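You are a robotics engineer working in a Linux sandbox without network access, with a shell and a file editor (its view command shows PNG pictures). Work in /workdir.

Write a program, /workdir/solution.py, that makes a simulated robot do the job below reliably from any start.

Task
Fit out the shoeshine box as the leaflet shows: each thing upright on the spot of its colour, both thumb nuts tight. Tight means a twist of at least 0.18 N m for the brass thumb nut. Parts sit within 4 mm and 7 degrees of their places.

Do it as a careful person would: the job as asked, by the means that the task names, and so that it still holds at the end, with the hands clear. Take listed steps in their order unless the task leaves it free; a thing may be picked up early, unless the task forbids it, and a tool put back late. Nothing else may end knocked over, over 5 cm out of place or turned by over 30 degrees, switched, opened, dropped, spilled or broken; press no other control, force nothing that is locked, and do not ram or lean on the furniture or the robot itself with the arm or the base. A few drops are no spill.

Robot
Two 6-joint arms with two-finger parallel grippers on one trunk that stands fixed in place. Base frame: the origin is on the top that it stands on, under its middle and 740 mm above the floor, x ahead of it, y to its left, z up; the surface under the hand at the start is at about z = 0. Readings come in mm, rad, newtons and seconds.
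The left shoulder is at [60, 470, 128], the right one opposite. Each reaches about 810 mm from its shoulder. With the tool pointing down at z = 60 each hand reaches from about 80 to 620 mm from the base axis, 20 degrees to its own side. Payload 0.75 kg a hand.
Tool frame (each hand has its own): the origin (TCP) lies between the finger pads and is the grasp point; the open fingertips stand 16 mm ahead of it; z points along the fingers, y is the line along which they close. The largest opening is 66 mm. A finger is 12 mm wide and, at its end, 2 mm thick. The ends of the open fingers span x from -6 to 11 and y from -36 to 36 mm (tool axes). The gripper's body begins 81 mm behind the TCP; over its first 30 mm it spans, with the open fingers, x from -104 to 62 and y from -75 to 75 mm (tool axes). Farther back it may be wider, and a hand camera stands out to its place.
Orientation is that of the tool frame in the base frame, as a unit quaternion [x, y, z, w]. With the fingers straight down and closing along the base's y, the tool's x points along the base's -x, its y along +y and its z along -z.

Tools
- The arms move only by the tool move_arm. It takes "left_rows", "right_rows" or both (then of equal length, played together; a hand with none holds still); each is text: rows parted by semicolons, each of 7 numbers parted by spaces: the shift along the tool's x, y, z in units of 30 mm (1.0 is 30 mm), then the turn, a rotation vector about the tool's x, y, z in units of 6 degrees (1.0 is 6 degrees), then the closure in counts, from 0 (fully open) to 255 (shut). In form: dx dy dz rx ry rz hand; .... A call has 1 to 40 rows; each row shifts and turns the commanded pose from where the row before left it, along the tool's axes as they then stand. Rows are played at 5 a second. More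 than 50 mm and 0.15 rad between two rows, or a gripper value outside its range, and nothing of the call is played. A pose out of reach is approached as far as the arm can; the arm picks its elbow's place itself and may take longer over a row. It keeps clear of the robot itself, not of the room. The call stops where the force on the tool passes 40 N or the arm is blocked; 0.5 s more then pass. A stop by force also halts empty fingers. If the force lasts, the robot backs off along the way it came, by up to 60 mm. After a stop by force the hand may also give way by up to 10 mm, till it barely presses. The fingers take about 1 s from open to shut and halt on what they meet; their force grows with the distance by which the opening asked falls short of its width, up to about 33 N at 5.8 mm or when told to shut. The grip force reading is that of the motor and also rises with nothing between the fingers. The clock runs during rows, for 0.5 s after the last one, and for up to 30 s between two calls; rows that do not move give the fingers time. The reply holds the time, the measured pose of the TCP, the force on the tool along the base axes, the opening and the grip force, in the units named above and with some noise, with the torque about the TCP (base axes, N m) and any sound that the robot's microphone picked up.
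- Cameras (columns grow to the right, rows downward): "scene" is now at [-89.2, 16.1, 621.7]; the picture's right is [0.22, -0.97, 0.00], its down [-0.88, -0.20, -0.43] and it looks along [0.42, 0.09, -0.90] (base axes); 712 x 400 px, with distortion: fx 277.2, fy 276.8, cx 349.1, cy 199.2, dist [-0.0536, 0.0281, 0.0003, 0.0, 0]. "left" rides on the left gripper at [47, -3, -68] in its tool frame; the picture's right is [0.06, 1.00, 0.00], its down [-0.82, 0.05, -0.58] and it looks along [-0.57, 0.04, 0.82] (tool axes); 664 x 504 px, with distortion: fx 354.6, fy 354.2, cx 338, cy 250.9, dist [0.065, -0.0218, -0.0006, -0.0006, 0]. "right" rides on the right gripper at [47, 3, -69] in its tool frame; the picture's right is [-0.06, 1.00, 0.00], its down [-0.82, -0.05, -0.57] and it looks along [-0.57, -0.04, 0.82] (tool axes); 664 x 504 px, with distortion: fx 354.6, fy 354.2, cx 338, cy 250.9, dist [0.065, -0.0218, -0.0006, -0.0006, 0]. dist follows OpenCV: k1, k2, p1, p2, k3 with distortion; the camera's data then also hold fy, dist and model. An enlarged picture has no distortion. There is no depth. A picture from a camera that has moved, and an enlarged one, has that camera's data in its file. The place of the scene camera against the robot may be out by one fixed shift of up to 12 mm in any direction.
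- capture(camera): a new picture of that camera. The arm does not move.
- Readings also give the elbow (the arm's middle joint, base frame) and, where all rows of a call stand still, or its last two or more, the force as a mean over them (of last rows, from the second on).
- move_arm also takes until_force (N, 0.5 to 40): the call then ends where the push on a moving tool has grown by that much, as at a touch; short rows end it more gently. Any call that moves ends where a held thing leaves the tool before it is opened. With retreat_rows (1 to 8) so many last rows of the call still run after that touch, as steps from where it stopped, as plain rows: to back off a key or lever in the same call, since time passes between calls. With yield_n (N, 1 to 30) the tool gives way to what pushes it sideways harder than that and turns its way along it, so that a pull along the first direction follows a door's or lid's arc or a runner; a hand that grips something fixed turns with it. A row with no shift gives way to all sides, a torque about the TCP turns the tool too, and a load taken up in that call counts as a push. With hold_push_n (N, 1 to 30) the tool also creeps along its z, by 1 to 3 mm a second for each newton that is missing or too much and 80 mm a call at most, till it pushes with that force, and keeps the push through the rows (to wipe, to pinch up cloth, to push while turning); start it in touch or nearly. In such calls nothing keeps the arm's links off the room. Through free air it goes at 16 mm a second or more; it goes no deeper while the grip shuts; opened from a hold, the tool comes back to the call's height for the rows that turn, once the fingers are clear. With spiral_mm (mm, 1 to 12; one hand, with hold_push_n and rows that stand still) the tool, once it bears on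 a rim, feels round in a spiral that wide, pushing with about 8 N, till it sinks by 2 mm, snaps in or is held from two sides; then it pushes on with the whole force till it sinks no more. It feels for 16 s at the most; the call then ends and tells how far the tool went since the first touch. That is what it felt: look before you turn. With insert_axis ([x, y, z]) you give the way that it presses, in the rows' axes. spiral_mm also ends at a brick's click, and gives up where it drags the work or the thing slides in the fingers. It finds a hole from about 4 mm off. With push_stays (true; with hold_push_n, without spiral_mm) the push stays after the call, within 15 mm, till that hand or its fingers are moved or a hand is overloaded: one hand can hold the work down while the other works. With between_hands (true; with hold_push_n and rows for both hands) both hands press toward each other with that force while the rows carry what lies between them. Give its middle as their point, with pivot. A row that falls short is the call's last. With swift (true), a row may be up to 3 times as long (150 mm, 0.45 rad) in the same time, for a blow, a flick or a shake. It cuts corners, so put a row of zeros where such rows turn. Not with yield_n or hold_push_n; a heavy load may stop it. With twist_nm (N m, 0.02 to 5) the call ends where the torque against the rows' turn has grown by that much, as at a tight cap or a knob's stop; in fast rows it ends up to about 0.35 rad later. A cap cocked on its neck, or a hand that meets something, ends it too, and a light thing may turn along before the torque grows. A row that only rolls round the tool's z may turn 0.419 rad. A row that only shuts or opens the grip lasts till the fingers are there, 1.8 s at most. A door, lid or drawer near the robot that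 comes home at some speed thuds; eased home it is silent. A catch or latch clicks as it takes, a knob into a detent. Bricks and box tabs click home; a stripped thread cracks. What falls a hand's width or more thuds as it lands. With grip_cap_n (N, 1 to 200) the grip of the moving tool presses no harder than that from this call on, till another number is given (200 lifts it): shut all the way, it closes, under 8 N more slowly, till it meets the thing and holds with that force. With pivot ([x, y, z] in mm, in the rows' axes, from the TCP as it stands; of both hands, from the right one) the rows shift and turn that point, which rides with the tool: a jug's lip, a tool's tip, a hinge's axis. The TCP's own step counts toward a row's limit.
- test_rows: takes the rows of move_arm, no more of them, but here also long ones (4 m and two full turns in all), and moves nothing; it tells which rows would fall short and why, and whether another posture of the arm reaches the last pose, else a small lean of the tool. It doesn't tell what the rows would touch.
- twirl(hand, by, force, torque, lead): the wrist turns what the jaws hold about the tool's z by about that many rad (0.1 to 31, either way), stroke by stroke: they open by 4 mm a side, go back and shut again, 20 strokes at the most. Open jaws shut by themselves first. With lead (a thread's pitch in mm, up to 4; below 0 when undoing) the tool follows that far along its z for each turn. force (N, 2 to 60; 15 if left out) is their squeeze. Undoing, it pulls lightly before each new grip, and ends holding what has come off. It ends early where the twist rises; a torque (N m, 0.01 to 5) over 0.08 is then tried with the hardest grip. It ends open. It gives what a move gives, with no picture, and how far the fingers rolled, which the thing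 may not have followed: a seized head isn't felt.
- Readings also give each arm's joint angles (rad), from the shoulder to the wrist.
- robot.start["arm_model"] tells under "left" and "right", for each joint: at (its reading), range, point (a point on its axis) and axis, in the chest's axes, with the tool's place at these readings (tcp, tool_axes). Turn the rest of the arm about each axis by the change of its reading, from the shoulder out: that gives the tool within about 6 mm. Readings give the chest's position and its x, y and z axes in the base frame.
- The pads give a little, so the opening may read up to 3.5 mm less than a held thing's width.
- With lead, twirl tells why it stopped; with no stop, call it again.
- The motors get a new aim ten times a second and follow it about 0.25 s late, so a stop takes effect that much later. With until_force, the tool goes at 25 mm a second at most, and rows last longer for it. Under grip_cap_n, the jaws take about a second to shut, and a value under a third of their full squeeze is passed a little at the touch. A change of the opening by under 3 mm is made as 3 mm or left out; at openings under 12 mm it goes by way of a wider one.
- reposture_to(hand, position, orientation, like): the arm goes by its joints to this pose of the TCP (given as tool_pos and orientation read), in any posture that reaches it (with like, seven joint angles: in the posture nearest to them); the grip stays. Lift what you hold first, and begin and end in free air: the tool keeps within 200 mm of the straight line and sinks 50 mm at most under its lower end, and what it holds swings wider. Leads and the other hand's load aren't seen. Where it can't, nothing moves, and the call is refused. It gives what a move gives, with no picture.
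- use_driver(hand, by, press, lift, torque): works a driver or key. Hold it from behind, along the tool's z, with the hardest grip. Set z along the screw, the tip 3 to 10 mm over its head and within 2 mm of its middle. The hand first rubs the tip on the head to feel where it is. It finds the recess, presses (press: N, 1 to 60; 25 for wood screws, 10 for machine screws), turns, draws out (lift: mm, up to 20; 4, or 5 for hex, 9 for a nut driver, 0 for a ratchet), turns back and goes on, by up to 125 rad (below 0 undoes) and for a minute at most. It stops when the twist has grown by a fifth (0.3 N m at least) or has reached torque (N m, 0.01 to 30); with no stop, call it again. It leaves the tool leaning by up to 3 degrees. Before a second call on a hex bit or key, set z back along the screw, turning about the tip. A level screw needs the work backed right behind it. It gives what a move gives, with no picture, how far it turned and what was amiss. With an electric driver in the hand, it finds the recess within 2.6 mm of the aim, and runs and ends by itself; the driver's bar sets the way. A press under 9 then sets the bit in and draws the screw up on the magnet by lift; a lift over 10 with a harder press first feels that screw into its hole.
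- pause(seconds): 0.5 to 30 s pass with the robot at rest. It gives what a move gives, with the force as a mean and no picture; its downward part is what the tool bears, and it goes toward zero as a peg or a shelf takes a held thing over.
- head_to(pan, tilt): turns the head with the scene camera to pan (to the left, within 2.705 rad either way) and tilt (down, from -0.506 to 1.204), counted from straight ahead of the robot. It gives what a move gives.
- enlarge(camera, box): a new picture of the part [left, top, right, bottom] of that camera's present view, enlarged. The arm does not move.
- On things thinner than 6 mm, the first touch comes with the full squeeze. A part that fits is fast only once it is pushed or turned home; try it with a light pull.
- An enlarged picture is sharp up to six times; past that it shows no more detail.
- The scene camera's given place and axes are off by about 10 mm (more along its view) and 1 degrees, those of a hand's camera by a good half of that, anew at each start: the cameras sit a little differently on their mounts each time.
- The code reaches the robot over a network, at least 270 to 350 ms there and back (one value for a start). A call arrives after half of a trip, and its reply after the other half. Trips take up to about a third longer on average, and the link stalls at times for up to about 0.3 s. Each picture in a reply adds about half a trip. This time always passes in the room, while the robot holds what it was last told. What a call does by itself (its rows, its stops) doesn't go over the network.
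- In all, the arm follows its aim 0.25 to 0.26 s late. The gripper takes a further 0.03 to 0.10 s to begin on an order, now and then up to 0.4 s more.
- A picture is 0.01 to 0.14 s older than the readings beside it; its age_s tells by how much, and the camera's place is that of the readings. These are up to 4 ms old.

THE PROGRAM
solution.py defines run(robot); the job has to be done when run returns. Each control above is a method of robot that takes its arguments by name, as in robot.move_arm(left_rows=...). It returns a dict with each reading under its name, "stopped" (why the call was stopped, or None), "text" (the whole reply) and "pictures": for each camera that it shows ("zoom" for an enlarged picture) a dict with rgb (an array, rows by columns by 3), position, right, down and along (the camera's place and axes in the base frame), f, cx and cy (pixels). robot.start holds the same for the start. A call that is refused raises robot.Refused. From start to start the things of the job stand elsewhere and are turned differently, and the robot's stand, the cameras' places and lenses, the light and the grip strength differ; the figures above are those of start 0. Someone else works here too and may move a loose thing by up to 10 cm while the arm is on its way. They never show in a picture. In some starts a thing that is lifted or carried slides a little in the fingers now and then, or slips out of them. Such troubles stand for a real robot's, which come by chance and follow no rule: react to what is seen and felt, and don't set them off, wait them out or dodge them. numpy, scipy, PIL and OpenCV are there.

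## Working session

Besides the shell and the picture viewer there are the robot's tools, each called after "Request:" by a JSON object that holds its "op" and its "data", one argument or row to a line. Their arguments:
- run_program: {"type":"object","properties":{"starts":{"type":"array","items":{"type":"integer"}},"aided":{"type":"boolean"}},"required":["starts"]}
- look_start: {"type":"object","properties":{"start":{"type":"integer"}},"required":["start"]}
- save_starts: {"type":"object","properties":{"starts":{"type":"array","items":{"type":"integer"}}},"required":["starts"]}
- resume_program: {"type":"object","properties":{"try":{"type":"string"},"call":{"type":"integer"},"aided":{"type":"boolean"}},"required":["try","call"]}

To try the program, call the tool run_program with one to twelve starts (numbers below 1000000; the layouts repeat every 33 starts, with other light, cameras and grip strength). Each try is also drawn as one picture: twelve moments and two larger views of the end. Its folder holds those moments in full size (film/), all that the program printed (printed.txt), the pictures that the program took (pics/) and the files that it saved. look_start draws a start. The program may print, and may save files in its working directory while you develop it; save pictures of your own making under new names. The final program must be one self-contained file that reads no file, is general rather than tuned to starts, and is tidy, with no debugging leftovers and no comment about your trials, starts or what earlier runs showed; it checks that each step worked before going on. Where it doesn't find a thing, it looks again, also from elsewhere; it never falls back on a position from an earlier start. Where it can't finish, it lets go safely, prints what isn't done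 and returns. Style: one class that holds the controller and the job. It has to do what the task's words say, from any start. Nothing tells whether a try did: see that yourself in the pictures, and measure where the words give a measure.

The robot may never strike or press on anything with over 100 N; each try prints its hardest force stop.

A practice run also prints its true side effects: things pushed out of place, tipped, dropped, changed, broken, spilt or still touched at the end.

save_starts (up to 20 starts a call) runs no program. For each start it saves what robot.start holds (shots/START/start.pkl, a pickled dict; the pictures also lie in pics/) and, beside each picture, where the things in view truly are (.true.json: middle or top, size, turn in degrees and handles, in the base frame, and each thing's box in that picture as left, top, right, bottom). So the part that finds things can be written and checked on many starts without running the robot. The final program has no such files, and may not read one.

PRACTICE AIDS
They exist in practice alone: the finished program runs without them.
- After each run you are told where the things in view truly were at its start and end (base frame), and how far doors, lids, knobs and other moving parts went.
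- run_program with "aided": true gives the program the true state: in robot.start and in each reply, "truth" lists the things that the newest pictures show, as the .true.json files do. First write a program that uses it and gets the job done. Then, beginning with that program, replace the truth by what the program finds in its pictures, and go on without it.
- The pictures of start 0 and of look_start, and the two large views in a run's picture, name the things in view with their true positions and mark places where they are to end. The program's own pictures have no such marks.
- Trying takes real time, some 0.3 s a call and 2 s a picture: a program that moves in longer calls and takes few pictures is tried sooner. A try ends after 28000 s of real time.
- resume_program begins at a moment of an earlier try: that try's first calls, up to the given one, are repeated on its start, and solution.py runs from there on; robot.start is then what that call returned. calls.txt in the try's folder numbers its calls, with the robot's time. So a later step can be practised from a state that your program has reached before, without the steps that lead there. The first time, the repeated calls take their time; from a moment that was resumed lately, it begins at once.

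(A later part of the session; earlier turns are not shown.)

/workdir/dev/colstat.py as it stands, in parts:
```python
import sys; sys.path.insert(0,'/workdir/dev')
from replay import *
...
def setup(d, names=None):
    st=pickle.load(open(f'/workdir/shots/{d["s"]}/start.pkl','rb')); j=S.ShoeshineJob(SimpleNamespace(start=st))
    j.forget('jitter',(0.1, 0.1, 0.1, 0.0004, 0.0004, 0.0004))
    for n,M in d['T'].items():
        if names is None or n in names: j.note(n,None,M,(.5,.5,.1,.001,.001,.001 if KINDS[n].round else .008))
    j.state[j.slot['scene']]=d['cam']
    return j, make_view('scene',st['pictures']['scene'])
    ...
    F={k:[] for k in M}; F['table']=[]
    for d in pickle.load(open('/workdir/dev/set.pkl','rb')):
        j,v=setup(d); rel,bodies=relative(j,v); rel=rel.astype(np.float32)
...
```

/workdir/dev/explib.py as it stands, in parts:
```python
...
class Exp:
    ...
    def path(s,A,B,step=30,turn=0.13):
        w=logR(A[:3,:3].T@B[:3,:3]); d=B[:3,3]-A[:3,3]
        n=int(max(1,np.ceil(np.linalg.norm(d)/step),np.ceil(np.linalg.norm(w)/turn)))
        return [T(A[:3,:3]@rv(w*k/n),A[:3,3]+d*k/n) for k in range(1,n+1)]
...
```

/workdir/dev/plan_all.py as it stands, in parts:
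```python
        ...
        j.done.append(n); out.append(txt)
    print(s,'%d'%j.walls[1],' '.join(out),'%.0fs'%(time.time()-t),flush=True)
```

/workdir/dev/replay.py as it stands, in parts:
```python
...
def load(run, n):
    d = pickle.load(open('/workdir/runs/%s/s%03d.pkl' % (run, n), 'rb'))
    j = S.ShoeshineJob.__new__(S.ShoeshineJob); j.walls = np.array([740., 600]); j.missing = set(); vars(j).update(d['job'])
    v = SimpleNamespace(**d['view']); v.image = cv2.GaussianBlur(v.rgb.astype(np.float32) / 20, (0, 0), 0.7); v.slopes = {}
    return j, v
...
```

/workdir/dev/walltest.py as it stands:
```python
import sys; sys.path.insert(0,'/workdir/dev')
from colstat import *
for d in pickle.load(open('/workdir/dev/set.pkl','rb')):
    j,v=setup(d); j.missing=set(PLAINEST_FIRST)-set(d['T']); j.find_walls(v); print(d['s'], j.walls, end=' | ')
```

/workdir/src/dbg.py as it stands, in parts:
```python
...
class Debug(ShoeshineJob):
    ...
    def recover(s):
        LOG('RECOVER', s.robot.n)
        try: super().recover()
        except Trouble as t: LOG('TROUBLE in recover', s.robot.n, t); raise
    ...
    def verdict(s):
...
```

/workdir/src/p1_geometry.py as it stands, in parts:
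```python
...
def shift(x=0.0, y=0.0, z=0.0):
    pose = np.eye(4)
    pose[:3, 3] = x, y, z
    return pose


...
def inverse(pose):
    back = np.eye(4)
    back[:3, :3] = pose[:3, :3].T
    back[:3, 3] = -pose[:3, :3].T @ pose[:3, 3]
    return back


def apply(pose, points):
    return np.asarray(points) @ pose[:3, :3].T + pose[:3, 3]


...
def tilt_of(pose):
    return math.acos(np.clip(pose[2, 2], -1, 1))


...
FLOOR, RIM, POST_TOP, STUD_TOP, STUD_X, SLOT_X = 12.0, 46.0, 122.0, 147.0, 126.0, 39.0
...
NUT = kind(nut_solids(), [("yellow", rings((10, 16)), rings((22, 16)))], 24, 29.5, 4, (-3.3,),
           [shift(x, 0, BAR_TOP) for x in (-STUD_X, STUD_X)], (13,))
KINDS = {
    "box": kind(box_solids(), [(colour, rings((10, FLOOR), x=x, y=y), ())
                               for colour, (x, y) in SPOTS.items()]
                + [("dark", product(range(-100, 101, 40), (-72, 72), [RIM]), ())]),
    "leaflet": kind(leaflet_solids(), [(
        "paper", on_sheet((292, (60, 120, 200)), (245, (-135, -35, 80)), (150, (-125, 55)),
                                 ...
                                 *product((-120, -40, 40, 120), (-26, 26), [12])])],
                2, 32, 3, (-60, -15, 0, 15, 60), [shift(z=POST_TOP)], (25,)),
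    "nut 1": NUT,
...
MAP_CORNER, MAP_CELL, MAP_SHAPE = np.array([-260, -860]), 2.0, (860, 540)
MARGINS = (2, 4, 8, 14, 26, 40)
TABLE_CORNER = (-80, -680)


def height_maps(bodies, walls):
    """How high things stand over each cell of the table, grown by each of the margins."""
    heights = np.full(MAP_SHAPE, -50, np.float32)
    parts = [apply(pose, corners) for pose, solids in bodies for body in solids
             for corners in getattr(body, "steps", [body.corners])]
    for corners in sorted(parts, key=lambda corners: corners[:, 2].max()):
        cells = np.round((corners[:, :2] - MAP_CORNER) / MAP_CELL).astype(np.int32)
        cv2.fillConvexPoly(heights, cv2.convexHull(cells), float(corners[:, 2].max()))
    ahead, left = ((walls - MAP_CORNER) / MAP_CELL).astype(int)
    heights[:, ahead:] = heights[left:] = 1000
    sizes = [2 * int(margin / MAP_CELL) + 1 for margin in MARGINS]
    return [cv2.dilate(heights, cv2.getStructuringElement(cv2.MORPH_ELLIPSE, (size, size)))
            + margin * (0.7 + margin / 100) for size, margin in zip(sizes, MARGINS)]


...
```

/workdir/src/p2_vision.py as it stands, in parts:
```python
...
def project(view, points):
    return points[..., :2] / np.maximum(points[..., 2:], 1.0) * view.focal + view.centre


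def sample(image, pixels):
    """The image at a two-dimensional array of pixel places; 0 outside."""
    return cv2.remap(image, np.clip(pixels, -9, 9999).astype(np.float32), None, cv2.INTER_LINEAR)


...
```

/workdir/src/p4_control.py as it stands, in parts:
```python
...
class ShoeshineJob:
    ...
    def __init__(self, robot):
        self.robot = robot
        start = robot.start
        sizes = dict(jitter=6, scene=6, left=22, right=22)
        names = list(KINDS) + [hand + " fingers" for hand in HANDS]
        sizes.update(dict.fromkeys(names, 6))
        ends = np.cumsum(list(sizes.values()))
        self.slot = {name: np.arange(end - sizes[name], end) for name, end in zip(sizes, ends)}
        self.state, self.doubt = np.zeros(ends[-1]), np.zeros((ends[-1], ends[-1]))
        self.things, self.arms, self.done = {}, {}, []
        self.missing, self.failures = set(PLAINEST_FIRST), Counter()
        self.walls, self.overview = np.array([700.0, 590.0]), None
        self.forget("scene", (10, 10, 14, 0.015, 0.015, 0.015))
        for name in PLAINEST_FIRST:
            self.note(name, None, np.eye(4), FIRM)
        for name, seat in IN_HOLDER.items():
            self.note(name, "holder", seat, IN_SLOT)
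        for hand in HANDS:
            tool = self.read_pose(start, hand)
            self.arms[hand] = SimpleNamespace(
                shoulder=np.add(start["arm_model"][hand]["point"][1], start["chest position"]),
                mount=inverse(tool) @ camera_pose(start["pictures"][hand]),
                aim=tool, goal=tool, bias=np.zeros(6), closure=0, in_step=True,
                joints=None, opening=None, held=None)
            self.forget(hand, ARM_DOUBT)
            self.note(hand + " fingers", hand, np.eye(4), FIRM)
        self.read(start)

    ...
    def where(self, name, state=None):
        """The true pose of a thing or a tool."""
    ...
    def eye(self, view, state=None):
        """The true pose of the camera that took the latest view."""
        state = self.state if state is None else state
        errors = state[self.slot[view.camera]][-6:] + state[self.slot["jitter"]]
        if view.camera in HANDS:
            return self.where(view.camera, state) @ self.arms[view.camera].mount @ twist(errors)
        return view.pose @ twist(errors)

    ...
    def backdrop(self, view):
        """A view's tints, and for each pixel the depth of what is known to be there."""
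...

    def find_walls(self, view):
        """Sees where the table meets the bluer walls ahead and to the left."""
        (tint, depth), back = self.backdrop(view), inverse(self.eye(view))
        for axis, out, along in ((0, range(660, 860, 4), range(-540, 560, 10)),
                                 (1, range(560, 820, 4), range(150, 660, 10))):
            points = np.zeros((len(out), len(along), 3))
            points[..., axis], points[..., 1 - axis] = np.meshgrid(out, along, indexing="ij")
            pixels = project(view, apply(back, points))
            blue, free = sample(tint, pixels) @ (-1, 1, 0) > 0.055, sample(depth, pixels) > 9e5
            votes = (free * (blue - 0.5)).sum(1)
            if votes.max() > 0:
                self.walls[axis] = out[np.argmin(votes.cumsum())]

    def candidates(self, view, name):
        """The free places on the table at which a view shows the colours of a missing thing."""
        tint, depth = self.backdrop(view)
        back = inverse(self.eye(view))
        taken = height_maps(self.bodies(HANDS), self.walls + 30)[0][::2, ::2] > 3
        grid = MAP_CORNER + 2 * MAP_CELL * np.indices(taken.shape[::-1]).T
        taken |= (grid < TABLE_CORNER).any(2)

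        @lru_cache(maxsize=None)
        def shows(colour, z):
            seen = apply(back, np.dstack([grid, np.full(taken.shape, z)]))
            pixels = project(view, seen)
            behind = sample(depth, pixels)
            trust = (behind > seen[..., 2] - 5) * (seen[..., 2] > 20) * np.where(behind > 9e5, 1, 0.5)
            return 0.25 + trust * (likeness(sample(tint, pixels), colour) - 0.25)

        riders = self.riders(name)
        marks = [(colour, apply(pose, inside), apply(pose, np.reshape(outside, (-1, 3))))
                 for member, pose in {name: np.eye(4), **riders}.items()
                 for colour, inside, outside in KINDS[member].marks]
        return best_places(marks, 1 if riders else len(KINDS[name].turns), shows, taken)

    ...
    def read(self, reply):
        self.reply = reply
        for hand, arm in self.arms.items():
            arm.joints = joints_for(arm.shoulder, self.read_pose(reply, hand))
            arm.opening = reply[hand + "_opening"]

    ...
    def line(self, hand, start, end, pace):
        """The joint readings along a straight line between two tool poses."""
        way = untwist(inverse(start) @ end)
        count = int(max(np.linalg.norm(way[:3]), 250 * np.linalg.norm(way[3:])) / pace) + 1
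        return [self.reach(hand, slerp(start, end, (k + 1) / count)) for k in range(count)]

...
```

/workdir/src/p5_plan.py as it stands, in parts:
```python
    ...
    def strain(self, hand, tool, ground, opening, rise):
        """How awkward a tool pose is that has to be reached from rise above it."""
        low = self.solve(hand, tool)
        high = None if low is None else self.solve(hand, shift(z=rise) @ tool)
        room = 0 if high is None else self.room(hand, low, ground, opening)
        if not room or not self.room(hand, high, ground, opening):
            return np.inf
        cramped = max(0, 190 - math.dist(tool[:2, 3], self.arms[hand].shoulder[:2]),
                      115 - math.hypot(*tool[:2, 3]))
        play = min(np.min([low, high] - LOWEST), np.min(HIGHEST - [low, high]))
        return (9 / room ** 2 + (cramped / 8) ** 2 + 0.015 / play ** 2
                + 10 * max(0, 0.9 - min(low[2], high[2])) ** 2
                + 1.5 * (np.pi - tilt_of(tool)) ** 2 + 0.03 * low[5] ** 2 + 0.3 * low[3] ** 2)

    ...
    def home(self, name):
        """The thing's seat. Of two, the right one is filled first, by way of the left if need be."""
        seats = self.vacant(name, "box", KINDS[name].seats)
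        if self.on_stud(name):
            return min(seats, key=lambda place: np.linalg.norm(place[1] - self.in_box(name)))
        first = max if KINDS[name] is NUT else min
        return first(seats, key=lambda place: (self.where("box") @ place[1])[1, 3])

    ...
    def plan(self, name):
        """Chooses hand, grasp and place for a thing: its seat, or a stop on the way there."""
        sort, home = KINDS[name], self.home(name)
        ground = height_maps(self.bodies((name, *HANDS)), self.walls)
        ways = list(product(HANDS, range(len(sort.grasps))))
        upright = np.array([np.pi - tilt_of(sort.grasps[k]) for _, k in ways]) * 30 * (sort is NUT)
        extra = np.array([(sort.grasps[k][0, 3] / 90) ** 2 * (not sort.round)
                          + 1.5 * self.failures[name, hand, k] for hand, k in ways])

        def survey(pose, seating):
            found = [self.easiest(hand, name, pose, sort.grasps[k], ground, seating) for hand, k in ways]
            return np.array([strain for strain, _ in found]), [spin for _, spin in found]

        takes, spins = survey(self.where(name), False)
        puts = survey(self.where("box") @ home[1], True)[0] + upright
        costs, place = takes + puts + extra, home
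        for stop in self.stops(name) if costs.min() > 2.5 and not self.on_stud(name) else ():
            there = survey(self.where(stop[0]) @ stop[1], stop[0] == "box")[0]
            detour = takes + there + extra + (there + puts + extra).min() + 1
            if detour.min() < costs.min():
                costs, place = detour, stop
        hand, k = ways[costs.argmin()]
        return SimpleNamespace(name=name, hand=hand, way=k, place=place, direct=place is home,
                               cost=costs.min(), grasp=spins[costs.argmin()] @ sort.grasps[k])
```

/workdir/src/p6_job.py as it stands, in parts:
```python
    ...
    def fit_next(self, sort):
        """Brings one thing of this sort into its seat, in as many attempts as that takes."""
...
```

View /workdir/tmp/w.png

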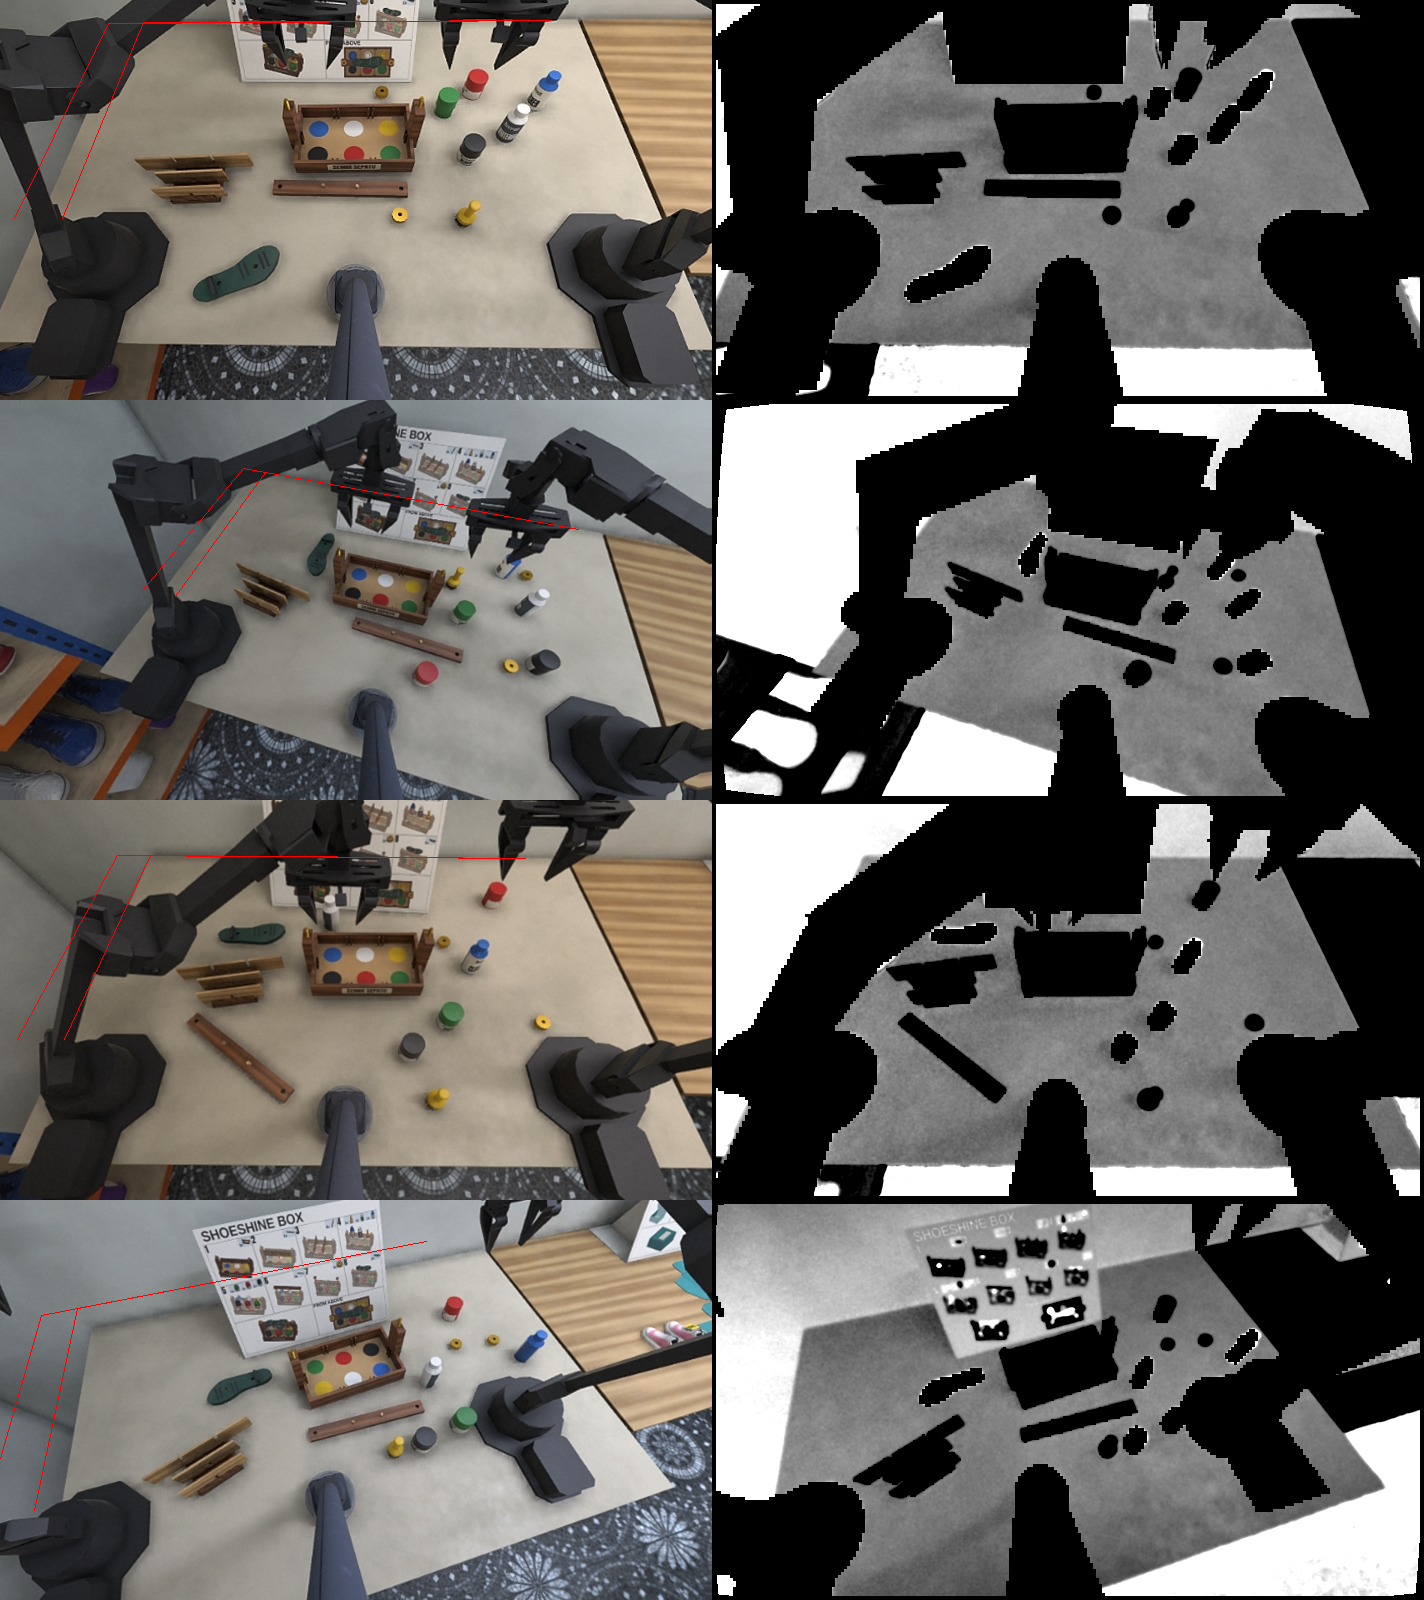

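```bash
cd /workdir; cat > dev/topdown.py <<'EOF'
import sys; sys.path.insert(0,'/workdir/dev')
from colstat import *
ims=[]
for d in pickle.load(open('/workdir/dev/set.pkl','rb'))[:33]:
    j,v=setup(d); print(d['s'], j.arms['left'].shoulder.round(), j.arms['right'].shoulder.round(), 'leaflet' in d['T'], d['cam'][:3].round(), end=' | ')
    xs=np.arange(900,-200,-6); ys=np.arange(860,-800,-6)
    P=np.zeros((len(xs),len(ys),3)); P[...,0],P[...,1]=np.meshgrid(xs,ys,indexing='ij')
    im=sample(v.rgb,project(v,apply(inverse(j.eye(v)),P)))[:,:,::-1].copy()
    for y in (500,600,700): cv2.line(im,(int((860-y)/6),0),(int((860-y)/6),130),(0,0,255),1)
    for x in (645,745): cv2.line(im,(0,int((900-x)/6)),(300,int((900-x)/6)),(0,0,255),1)
    cv2.putText(im,str(d['s']),(120,175),0,.6,(0,255,255),2); ims.append(im)
ims+= [ims[0]*0]*3
cv2.imwrite('/workdir/tmp/w.png',np.vstack([np.hstack(ims[i:i+6]) for i in range(0,36,6)]))
EOF
python dev/topdown.py
```

```text
0 [ 60. 470. 128.] [  60. -470.  128.] True [ 1. -5. -6.] | 1 [ 60. 470. 128.] [  60. -470.  128.] True [ 1. -3. -0.] | 2 [ 60. 470. 128.] [  60. -470.  128.] True [ 1. 11. -7.] | 3 [ 60. 470. 128.] [  60. -470.  128.] True [-9.  0. 13.] | 4 [ 60. 470. 128.] [  60. -470.  128.] True [ 7. -2. 10.] | 5 [ 60. 470. 128.] [  60. -470.  128.] True [-8.  2. -1.] | 6 [ 60. 470. 128.] [  60. -470.  128.] True [-3.  8.  6.] | 7 [ 60. 470. 128.] [  60. -470.  128.] True [-15. -12. -23.] | 8 [ 60. 470. 128.] [  60. -470.  128.] True [ -1.  -7. -20.] | 9 [ 60. 470. 128.] [  60. -470.  128.] False [-7.  5. -0.] | 10 [ 60. 470. 128.] [  60. -470.  128.] False [ -1.   9. -16.] | 11 [ 60. 470. 128.] [  60. -470.  128.] True [10.  1. 14.] | 12 [ 60. 470. 128.] [  60. -470.  128.] True [ -4.  -9. -26.] | 13 [ 60. 470. 128.] [  60. -470.  128.]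 True [-8. -1. -4.] | 14 [ 60. 470. 128.] [  60. -470.  128.] True [-9. 11. 19.] | 15 [ 60. 470. 128.] [  60. -470.  128.] True [-4. -1. 17.] | 16 [ 60. 470. 128.] [  60. -470.  128.] True [-6. -1. 10.] | 17 [ 60. 470. 128.] [  60. -470.  128.] True [ -4.   1. -18.] | 18 [ 60. 470. 128.] [  60. -470.  128.] True [ -0.   3. -10.] | 19 [ 60. 470. 128.] [  60. -470.  128.] True [-4.  7. 15.] | 20 [ 60. 470. 128.] [  60. -470.  128.] True [-4.  1. -3.] | 21 [ 60. 470. 128.] [  60. -470.  128.] True [-7. -1. 17.] | 22 [ 60. 470. 128.] [  60. -470.  128.] True [ 6. 15.  7.] | 23 [ 60. 470. 128.] [  60. -470.  128.] True [ 6. -2.  2.] | 24 [ 60. 470. 128.] [  60. -470.  128.] True [ 3. -4. -2.] | 25 [ 60. 470. 128.] [  60. -470.  128.] True [-1.  3. -5.] | 26 [ 60. 470. 128.] [  60. -470.  128.] True [ -3.   2. -14.] | 27 [ 60. 470. 128.] [  60. -470.  128.] False [ 4.  5. -8.] | 28 [ 60. 470. 128.] [  60. -470.  128.] True [-4. -4.  3.] | 29 [ 60. 470. 128.] [  60. -470.  128.] True [-0.  1.  8.] | 30 [ 60. 470. 128.] [  60. -470.  128.] False [-3. 11. -4.] | 31 [ 60. 470. 128.] [  60. -470.  128.] True [ 5. -6. 16.] | 32 [ 60. 470. 128.] [  60. -470.  128.] True [ 7.  5. -9.] | 
```

View /workdir/tmp/w.png

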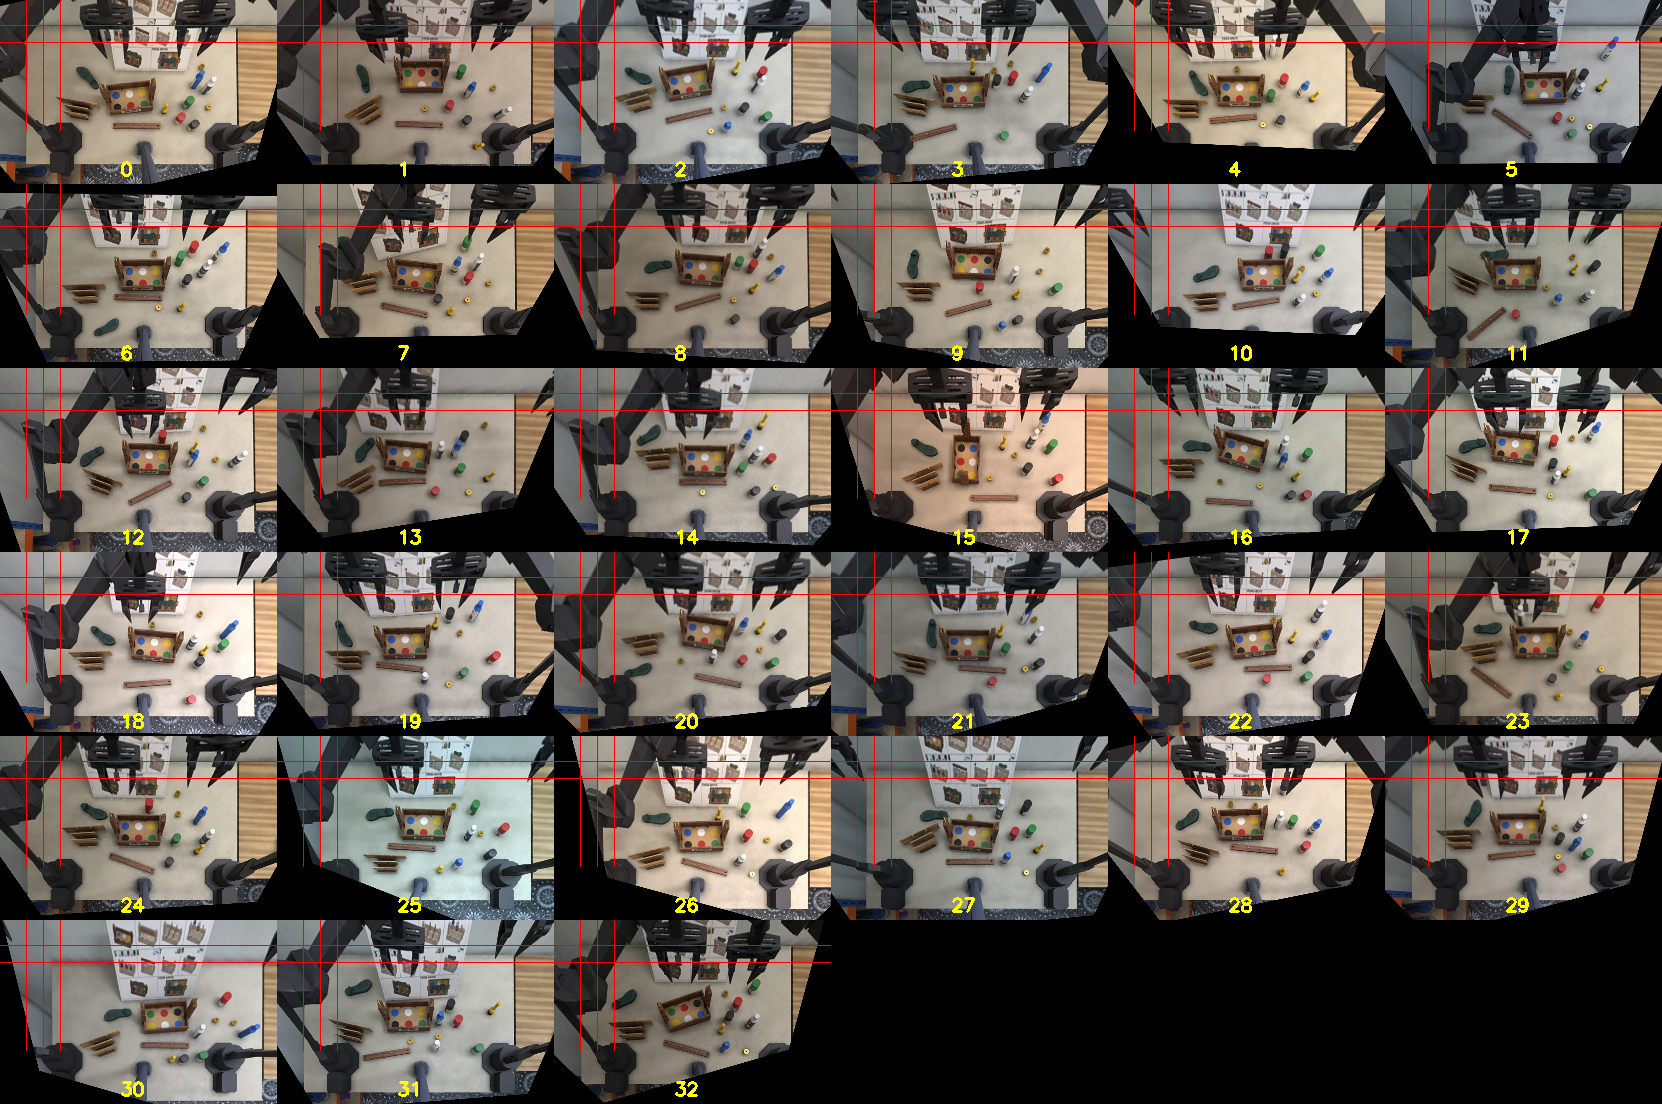

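```bash
cd /workdir; cat > dev/wallplane.py <<'EOF'
import sys; sys.path.insert(0,'/workdir/dev')
from colstat import *
ims=[]
for d in pickle.load(open('/workdir/dev/set.pkl','rb'))[:33]:
    j,v=setup(d); X={30:645,31:692,27:696}.get(d['s'],747)
    zs=np.arange(300,-800,-6); ys=np.arange(1700,200,-6)
    P=np.zeros((len(zs),len(ys),3))+X; P[...,2],P[...,1]=np.meshgrid(zs,ys,indexing='ij')
    im=sample(v.rgb,project(v,apply(inverse(j.eye(v)),P)))[:,:,::-1].copy()
    im=np.clip((im.astype(float)-50)*2.0,0,255).astype(np.uint8)
    for y in (700,900,1100,1300): cv2.line(im,(int((1700-y)/6),165),(int((1700-y)/6),200),(0,0,255),1)
    cv2.putText(im,str(d['s']),(5,20),0,.6,(0,255,255),2); ims.append(im)
ims+= [ims[0]*0]*3
cv2.imwrite('/workdir/tmp/w.png',np.vstack([np.hstack(ims[i:i+6]) for i in range(0,36,6)]))
EOF
python dev/wallplane.py
```

```text
(no output)
```

View /workdir/tmp/w.png

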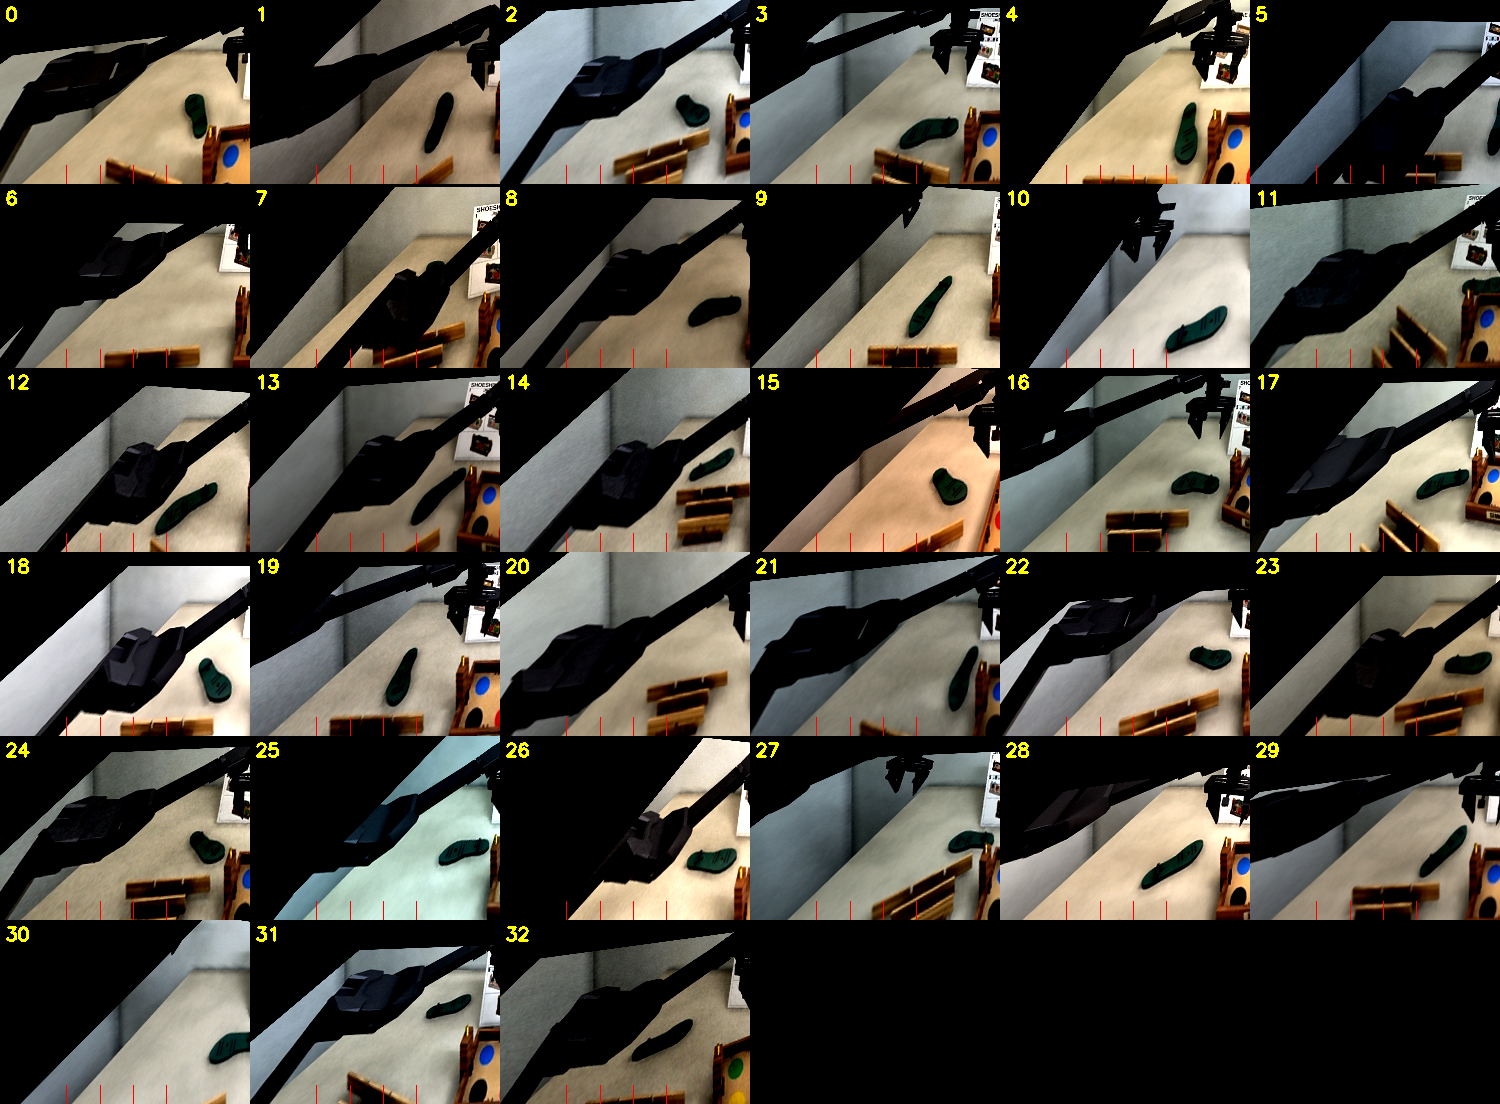

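```bash
cd /workdir; python - <<'EOF'
import re
p='/workdir/src/p4_control.py'; s=open(p).read()
old=s[s.index('    def find_walls'):s.index('    def candidates')]
new='''    def find_wall(self, view):
        """Sees where the table meets the bluer wall ahead."""
        tint, depth = self.backdrop(view)
        xs = range(600, 860, 4)
        points = [[(x, y, 0) for y in range(-540, 540, 10)] for x in xs]
        pixels = project(view, apply(inverse(self.eye(view)), points))
        blue, free = sample(tint, pixels) @ (-1, 1, 0) > 0.055, sample(depth, pixels) > 9e5
        votes = (free * (blue - 0.5)).sum(1)
        if votes.max() > 0:
            self.wall = xs[np.argmin(votes.cumsum())]

'''
s=s.replace(old,new).replace('self.walls, self.overview = np.array([700.0, 590.0]), None','self.wall, self.overview = 640, None')
s=s.replace('self.walls','self.wall'); open(p,'w').write(s)
for f in ('p5_plan.py','p6_job.py','dbg.py'):
    p='/workdir/src/'+f; s=open(p).read(); s=s.replace('self.walls','self.wall').replace('find_walls','find_wall').replace("s.walls","s.wall"); open(p,'w').write(s)
p='/workdir/src/p1_geometry.py'; s=open(p).read()
s=s.replace('def height_maps(bodies, walls):','def height_maps(bodies, wall):')
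s=s.replace('ahead, left = ((walls - MAP_CORNER) / MAP_CELL).astype(int)','ahead, left = (((wall, LEFT_LIMIT) - MAP_CORNER) / MAP_CELL).astype(int)')
s=s.replace('TABLE_CORNER = (-80, -680)','TABLE_CORNER, LEFT_LIMIT = (-80, -700), 740')
open(p,'w').write(s)
for f in ('plan_all.py','walltest.py','replay.py'):
    p='/workdir/dev/'+f; s=open(p).read(); s=s.replace('find_walls','find_wall').replace('j.walls[1]','j.wall').replace('j.walls = np.array([740., 600])','j.wall = 740').replace('j.walls','j.wall'); open(p,'w').write(s)
p='/workdir/src/p5_plan.py'; s=open(p).read()
s=s.replace('''        cramped = max(0, 190 - math.dist(tool[:2, 3], self.arms[hand].shoulder[:2]),
                      115 - math.hypot(*tool[:2, 3]))''','''        cramped = max(0, 175 - math.dist(tool[:2, 3], self.arms[hand].shoulder[:2]),
                      115 - math.hypot(*tool[:2, 3]))''')
open(p,'w').write(s)
EOF
src/build.sh t3.py; python dev/walltest.py; echo; (python dev/plan_all.py $(seq 0 16) > tmp/pa0.txt &  python dev/plan_all.py $(seq 17 32) > tmp/pa1.txt; wait); cat tmp/pa0.txt tmp/pa1.txt
```

```text
0 744 | 1 748 | 2 748 | 3 744 | 4 640 | 5 744 | 6 748 | 7 740 | 8 640 | 9 752 | 10 748 | 11 748 | 12 736 | 13 748 | 14 748 | 15 752 | 16 748 | 17 752 | 18 740 | 19 752 | 20 744 | 21 744 | 22 752 | 23 748 | 24 752 | 25 744 | 26 700 | 27 696 | 28 748 | 29 744 | 30 856 | 31 692 | 32 748 | 33 740 | 34 744 | 35 748 | 36 640 | 37 744 | 38 752 | 39 740 | 40 744 | 41 640 | 42 748 | 43 744 | 44 748 | 45 752 | 46 752 | 47 748 | 48 748 | 49 748 | 50 748 | 51 740 | 52 748 | 
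0 744 L0@-11 L10@-32 L10@32 L29 R29 R0>L29 R0 R19 R39(2.4) L0@3 R0>L0 R0 L0@-10 10s
1 748 L19@-1 L10@-32>R29@28 L10@-32 R26(6.4) R26(8.7) R0 R0>L10(2.8) R19(2.1) R0(3.8) R19@61 L0 R0 L26@-3(2.6) 11s
2 748 L0@-11 L10@-32 L10@-32 R13(2.4) R29 L29(2.0) R26(4.7) R19 R39(2.4) L10@-14 L0 R0(3.0) L10@-13 7s
3 744 L0@-11 L10@-32 L10@-32 L29 R29 R0>L0 R0 R19 R39(2.4) L0@11 R0>L0 R0 L0@-10 9s
4 640 L0@-11 L10@-32 L10@32 R0>L19 R29 R10>L0 R10 R19 L29 L0@11 L0 L10>R0 L0@-10 7s
5 744 L29@10(2.5) L29@-28>R19@25 L29@-28(2.3) R10 R0 R0 R26 R0 R13 R10@14 R0>L0 R26>R0 L13@-7>R0@-10 10s
6 748 L0@-11 L19@-25 L10@-32 R0 R19 R29 R0 R10 R19 FAIL L0 R10>R0 L10@-13 7s
7 740 L0@-11 L10@-32 L0@-20 R0 R19 R0>L0 R13 R19 L19 L10@-14 R0>L0 R0 L10@-13 9s
8 640 L19@-1 L10@-32>R19@-25 L10@-32 R0 R19 R29 R0 R19 R19 R10@14 R0>L0 R0 L19@-15(2.1) 8s
9 752 L19@-1 L29@-28(2.5) L10@-32 R29 R19 R0 R10>L10(2.5) L19 R0(3.5) R19@-61 R0>L0 R0 L0@-17>R29@-18 12s
10 748 L19@-1 L19@-25>R10@-32 L19@-25 R0 R10 R19 R0 R10 R19 R0@11 R0>L0 R0 L29@-18 8s
11 748 L0@-11 L10@-41 L10@-32 R0>L19 R29 L29 R13 L13 R0>L0 L0@-3 R0>L0 R0 L0@-10 11s
12 736 L10@-14 L10@-32>R10@-32 L10@-32 R0 R10 R26 R0 R19 R19 R10@14 R0>L0 R0 L26@-24 7s
13 748 L0@-11 L0@-20 L26@-13>L10@-32 R0>L19 R29 R0>L0 R13 L10 R0>L13 L0@3 R0>L0 R0 L0@-17 12s
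14 748 L10@-14 L10@-32>R10@-32 L10@-32 R0 R10 R19 R13 R0 R13 FAIL L0 R26>R0 L19@-15 7s
15 752 L10@0 L10@-32 L10@-32 R10 R10 R19 R10>L0 R26>L0 R10>L10 L10@14 R0>L0 L19(11.8) L10@-14 12s
16 748 L0@-11 L10@-32 L10@-41 R0>L29 R29 R0>L0 R13 R26 R0>L19 L10@14 L0 R0 L10@-13 8s
17 752 L0@-11 L10@-32 L10@-32 R0>L29 L29 R0>L0 R26(11.2) R29 L29 L10@-14 R0>L0 R10(6.1) L10@-13 14s
18 740 L10@-14 L19@-25>R10@-41 L19@-25 R0 R0 R19 R0 R0 R10 R0@56 R0>L0 R10>R0 L26@-24 10s
19 752 L0@-11 L10@-41 L10@32 R10>L19 L0 R10>L0 R13 R26 R10>L0 L0@-18 R0>L0 R0 L0@-17 13s
20 744 L29@10(2.4) L10@-41>R19@-25 L19@-25 R0 R19 R29 R13 R10 R19 R10@-14 L0(2.5) R0 L13@-7>R19@-12 7s
21 744 L0@-11 L0@-29 L10@41 R0 R19 R10>L0 R0 L10 R29 L10@0 R0>L0 R0 L0@-17 9s
22 752 L10@-14 L10@-32>R10@-32 L10@-32 R0 R19 R29 R0 R10 R19 R13@-21 R0>L0 R0 L19@-15 8s
23 748 L19@-1 L10@-32>R10@-41 L10@-32 R0 L29 R19 R13 R19 R19 L26@10 R0>L0 R26>R0 L19@-15 10s
24 752 L0@-11 L10@-32 L10@-41 R0 R19 R0>L0 R0 R19 L19 L10@0 R0>L0 R0 L10@-13 9s
25 744 L10@-14 R29@37 L10@-32 R0 R19 R29 R0 R10 R26(11.7) L29@64(2.5) R0>L0 R0 L19@-15 9s
26 700 L0@-11 L19@-25 L10@-41 R0 R10 R19 R0 R0 R13 R0@56 R0>L0 R26>R0 L10@-13 9s
27 696 L0@-11 L10@-32 L10@-32 R0 R10 R29 R0 R10 R26 L10@0 L0 R0 L0@-10 4s
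28 748 L0@-11 L10@-32 L10@32 L29 R29 R0>L0 R10 R19 R39(2.3) L0@-18 L0 R19>R0 L0@-10 7s
29 744 L0@-11 L0@-29 L10@-41 R26 R29 R10>L0 R0 R19 R29(2.4) L0@-11 R0>L0 R0 L0@-10 8s
30 856 L19@-16(2.7) R39@31(3.2) R39@40(3.9) R0 R0 R0 R26(10.9) R0 R0 R0@-3 R0(2.5) R0 L0@-17>R0@-10 5s
31 692 L10@0 L0@29 L29@46(9.0) R0 L10 R10>L0 R26(2.1) R19 R39(2.4) L0@3 L0 R0 L0@-10 6s
32 748 L0@-11 L10@-32 L10@32 L29 R19 R10 R0>L0 R29(2.1) R0>L19 L0@11 R0>L0 R0(2.3) L10@-14 10s
```

```bash
cd /workdir; cat > dev/gaps.py <<'EOF'
import sys; sys.path.insert(0,'/workdir/dev')
from colstat import *
for d in pickle.load(open('/workdir/dev/set.pkl','rb'))[:33]:
    T=d['T']; c=apply(inverse(T['box'])@T['bar'],[(x,y,0) for x in (-140,0,140) for y in (-15.9,15.9)])
    g=np.abs(c[:,1])-76
    if g.min()<60: print(d['s'],'x',c[::2,0].round(),'gap',np.minimum(g[::2],g[1::2]).round(1), np.sign(c[2,1]))
EOF
python dev/gaps.py; python - <<'EOF'
import json
for t in json.load(open('/workdir/shots/14/pics/000_scene.true.json')) if __import__('os').path.exists('/workdir/shots/14/pics/000_scene.true.json') else []:
    print(t)
EOF
ls shots/14 shots/14/pics
```

```text
0 x [-121.   18.  157.] gap [47.8 64.8 81.9] -1.0
4 x [ 100.  -40. -179.] gap [42.6 57.2 71.8] -1.0
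5 x [315. 202.  89.] gap [ 18.2 100.5 182.8] 1.0
6 x [-170.  -31.  109.] gap [18.7 23.6 28.5] -1.0
8 x [-137.   -6.  125.] gap [135.6  85.4  35.2] -1.0
10 x [-180.  -41.   97.] gap [79.  59.5 40. ] -1.0
12 x [-101.   21.  144.] gap [162.6  94.7  26.9] -1.0
13 x [-148.   -9.  129.] gap [61.2 41.8 22.3] -1.0
14 x [-149.   -9.  131.] gap [21.7 19.3 16.8] -1.0
15 x [185. 190. 195.] gap [232.7  92.7 -47.2] 1.0
19 x [ 107.  -32. -171.] gap [49.7 32.6 15.6] -1.0
21 x [-55.  85. 225.] gap [26.8 34.1 41.4] -1.0
22 x [-72.  67. 207.] gap [49.5 61.7 73.9] -1.0
23 x [-392. -280. -169.] gap [ 41.4 125.6 209.9] -1.0
24 x [-174.  -42.   90.] gap [ 46.1  91.6 137.2] -1.0
25 x [  72.  -68. -208.] gap [33.2 28.3 23.4] -1.0
26 x [-124.    9.  142.] gap [ 33.2  76.5 119.7] -1.0
27 x [-136.    3.  143.] gap [58.7 46.5 34.3] -1.0
28 x [213.  75. -64.] gap [58.3 38.9 19.4] -1.0
29 x [-182.  -43.   96.] gap [62.3 45.2 28.2] -1.0
30 x [ 148.    9. -130.] gap [47.8 60.  72.2] 1.0
32 x [-60.  56. 172.] gap [183.6 105.3  27. ] 1.0
time_s
things
shots/14:
pics
start.pkl

shots/14/pics:
000_left.json
000_left.png
000_left.true.json
000_right.json
000_right.png
000_right.true.json
000_scene.json
000_scene.png
000_scene.true.json
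```

```bash
cd /workdir; python - <<'EOF'
p='/workdir/src/p4_control.py'; s=open(p).read()
old=s[s.index('    def find_wall'):s.index('    def candidates')]
new='''    def find_wall(self, view):
        """Sees where the table meets the bluer wall ahead."""
        tint, depth = self.backdrop(view)
        xs = range(580, 860, 4)
        points = [[(x, y, 0) for y in range(-540, 540, 10)] for x in xs]
        pixels = project(view, apply(inverse(self.eye(view)), points))
        blue = np.clip(sample(tint, pixels) @ (-1, 1, 0), 0, 0.1)
        free = sample(depth, pixels) > 9e5
        steps = ((blue[6:] - blue[:-6]) * free[6:] * free[:-6]).sum(1)
        if steps.max() > 0.5:
            self.wall = xs[steps.argmax()]

'''
s=s.replace(old,new); open(p,'w').write(s)
p='/workdir/src/p1_geometry.py'; s=open(p).read()
s=s.replace("2, 32, 3, (-60, -15, 0, 15, 60), [shift(z=POST_TOP)], (25,)),","2, 32, 3, (-122, -60, -15, 0, 15, 60, 122), [shift(z=POST_TOP)], (25,)),")
open(p,'w').write(s)
p='/workdir/src/p5_plan.py'; s=open(p).read()
old=s[s.index("        upright = np.array"):s.index("        def survey(pose")]
new='''        leans = np.array([np.pi - tilt_of(sort.grasps[k]) for _, k in ways])
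        levers = np.array([sort.grasps[k][0, 3] * (not sort.round) for _, k in ways])
        extra = (levers / 90) ** 2 + [1.5 * self.failures[name, hand, k] for hand, k in ways]

'''
s=s.replace(old,new).replace('''        puts = survey(self.where("box") @ home[1], True)[0] + upright
''','''        puts = (survey(self.where("box") @ home[1], True)[0]
                + 30 * leans * (sort is NUT) + (levers / 80) ** 6)
''')
open(p,'w').write(s)
EOF
cat > src/t7.py <<'EOF'
def run(robot):
    j = Debug(robot); j.survey(); j.fit_next(KINDS['bar']); j.fit_next(KINDS['footrest']); j.recover(); j.verdict()
EOF
src/build.sh t7.py; python dev/walltest.py; echo; python dev/plan_all.py 6 14 19 25
```

```text
0 640 | 1 640 | 2 736 | 3 732 | 4 640 | 5 732 | 6 736 | 7 728 | 8 640 | 9 740 | 10 736 | 11 736 | 12 728 | 13 736 | 14 740 | 15 640 | 16 736 | 17 640 | 18 728 | 19 736 | 20 640 | 21 640 | 22 740 | 23 736 | 24 736 | 25 732 | 26 680 | 27 688 | 28 732 | 29 732 | 30 640 | 31 680 | 32 640 | 33 640 | 34 728 | 35 640 | 36 640 | 37 736 | 38 736 | 39 724 | 40 732 | 41 640 | 42 736 | 43 736 | 44 736 | 45 740 | 46 736 | 47 736 | 48 736 | 49 728 | 50 640 | 51 728 | 52 732 | 
6 736 L0@-11 L19@-25 L10@-32 R0 R19 R29 R0 R10 R19 L10@-121>L10@14 L0 R10>R0 L10@-13 8s
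14 740 L10@-14 L10@-32>R10@-32 L10@-32 R0 R10 R19 R13 R0 R13 L26@-132>L19@16 L0 R26>R0 L19@-15 8s
19 736 L0@-11 L10@-41 L10@32 R10>L19 L0 R10>L0 R13 R26 R10>L0 L0@-18 R0>L0 R0 L0@-17 12s
25 732 L10@-14 R29@28(2.0) L10@-32 R0 R19 R29 R0 R10 R26(11.7) L29@64(2.7) R0>L0 R0 L19@-15 9s
```

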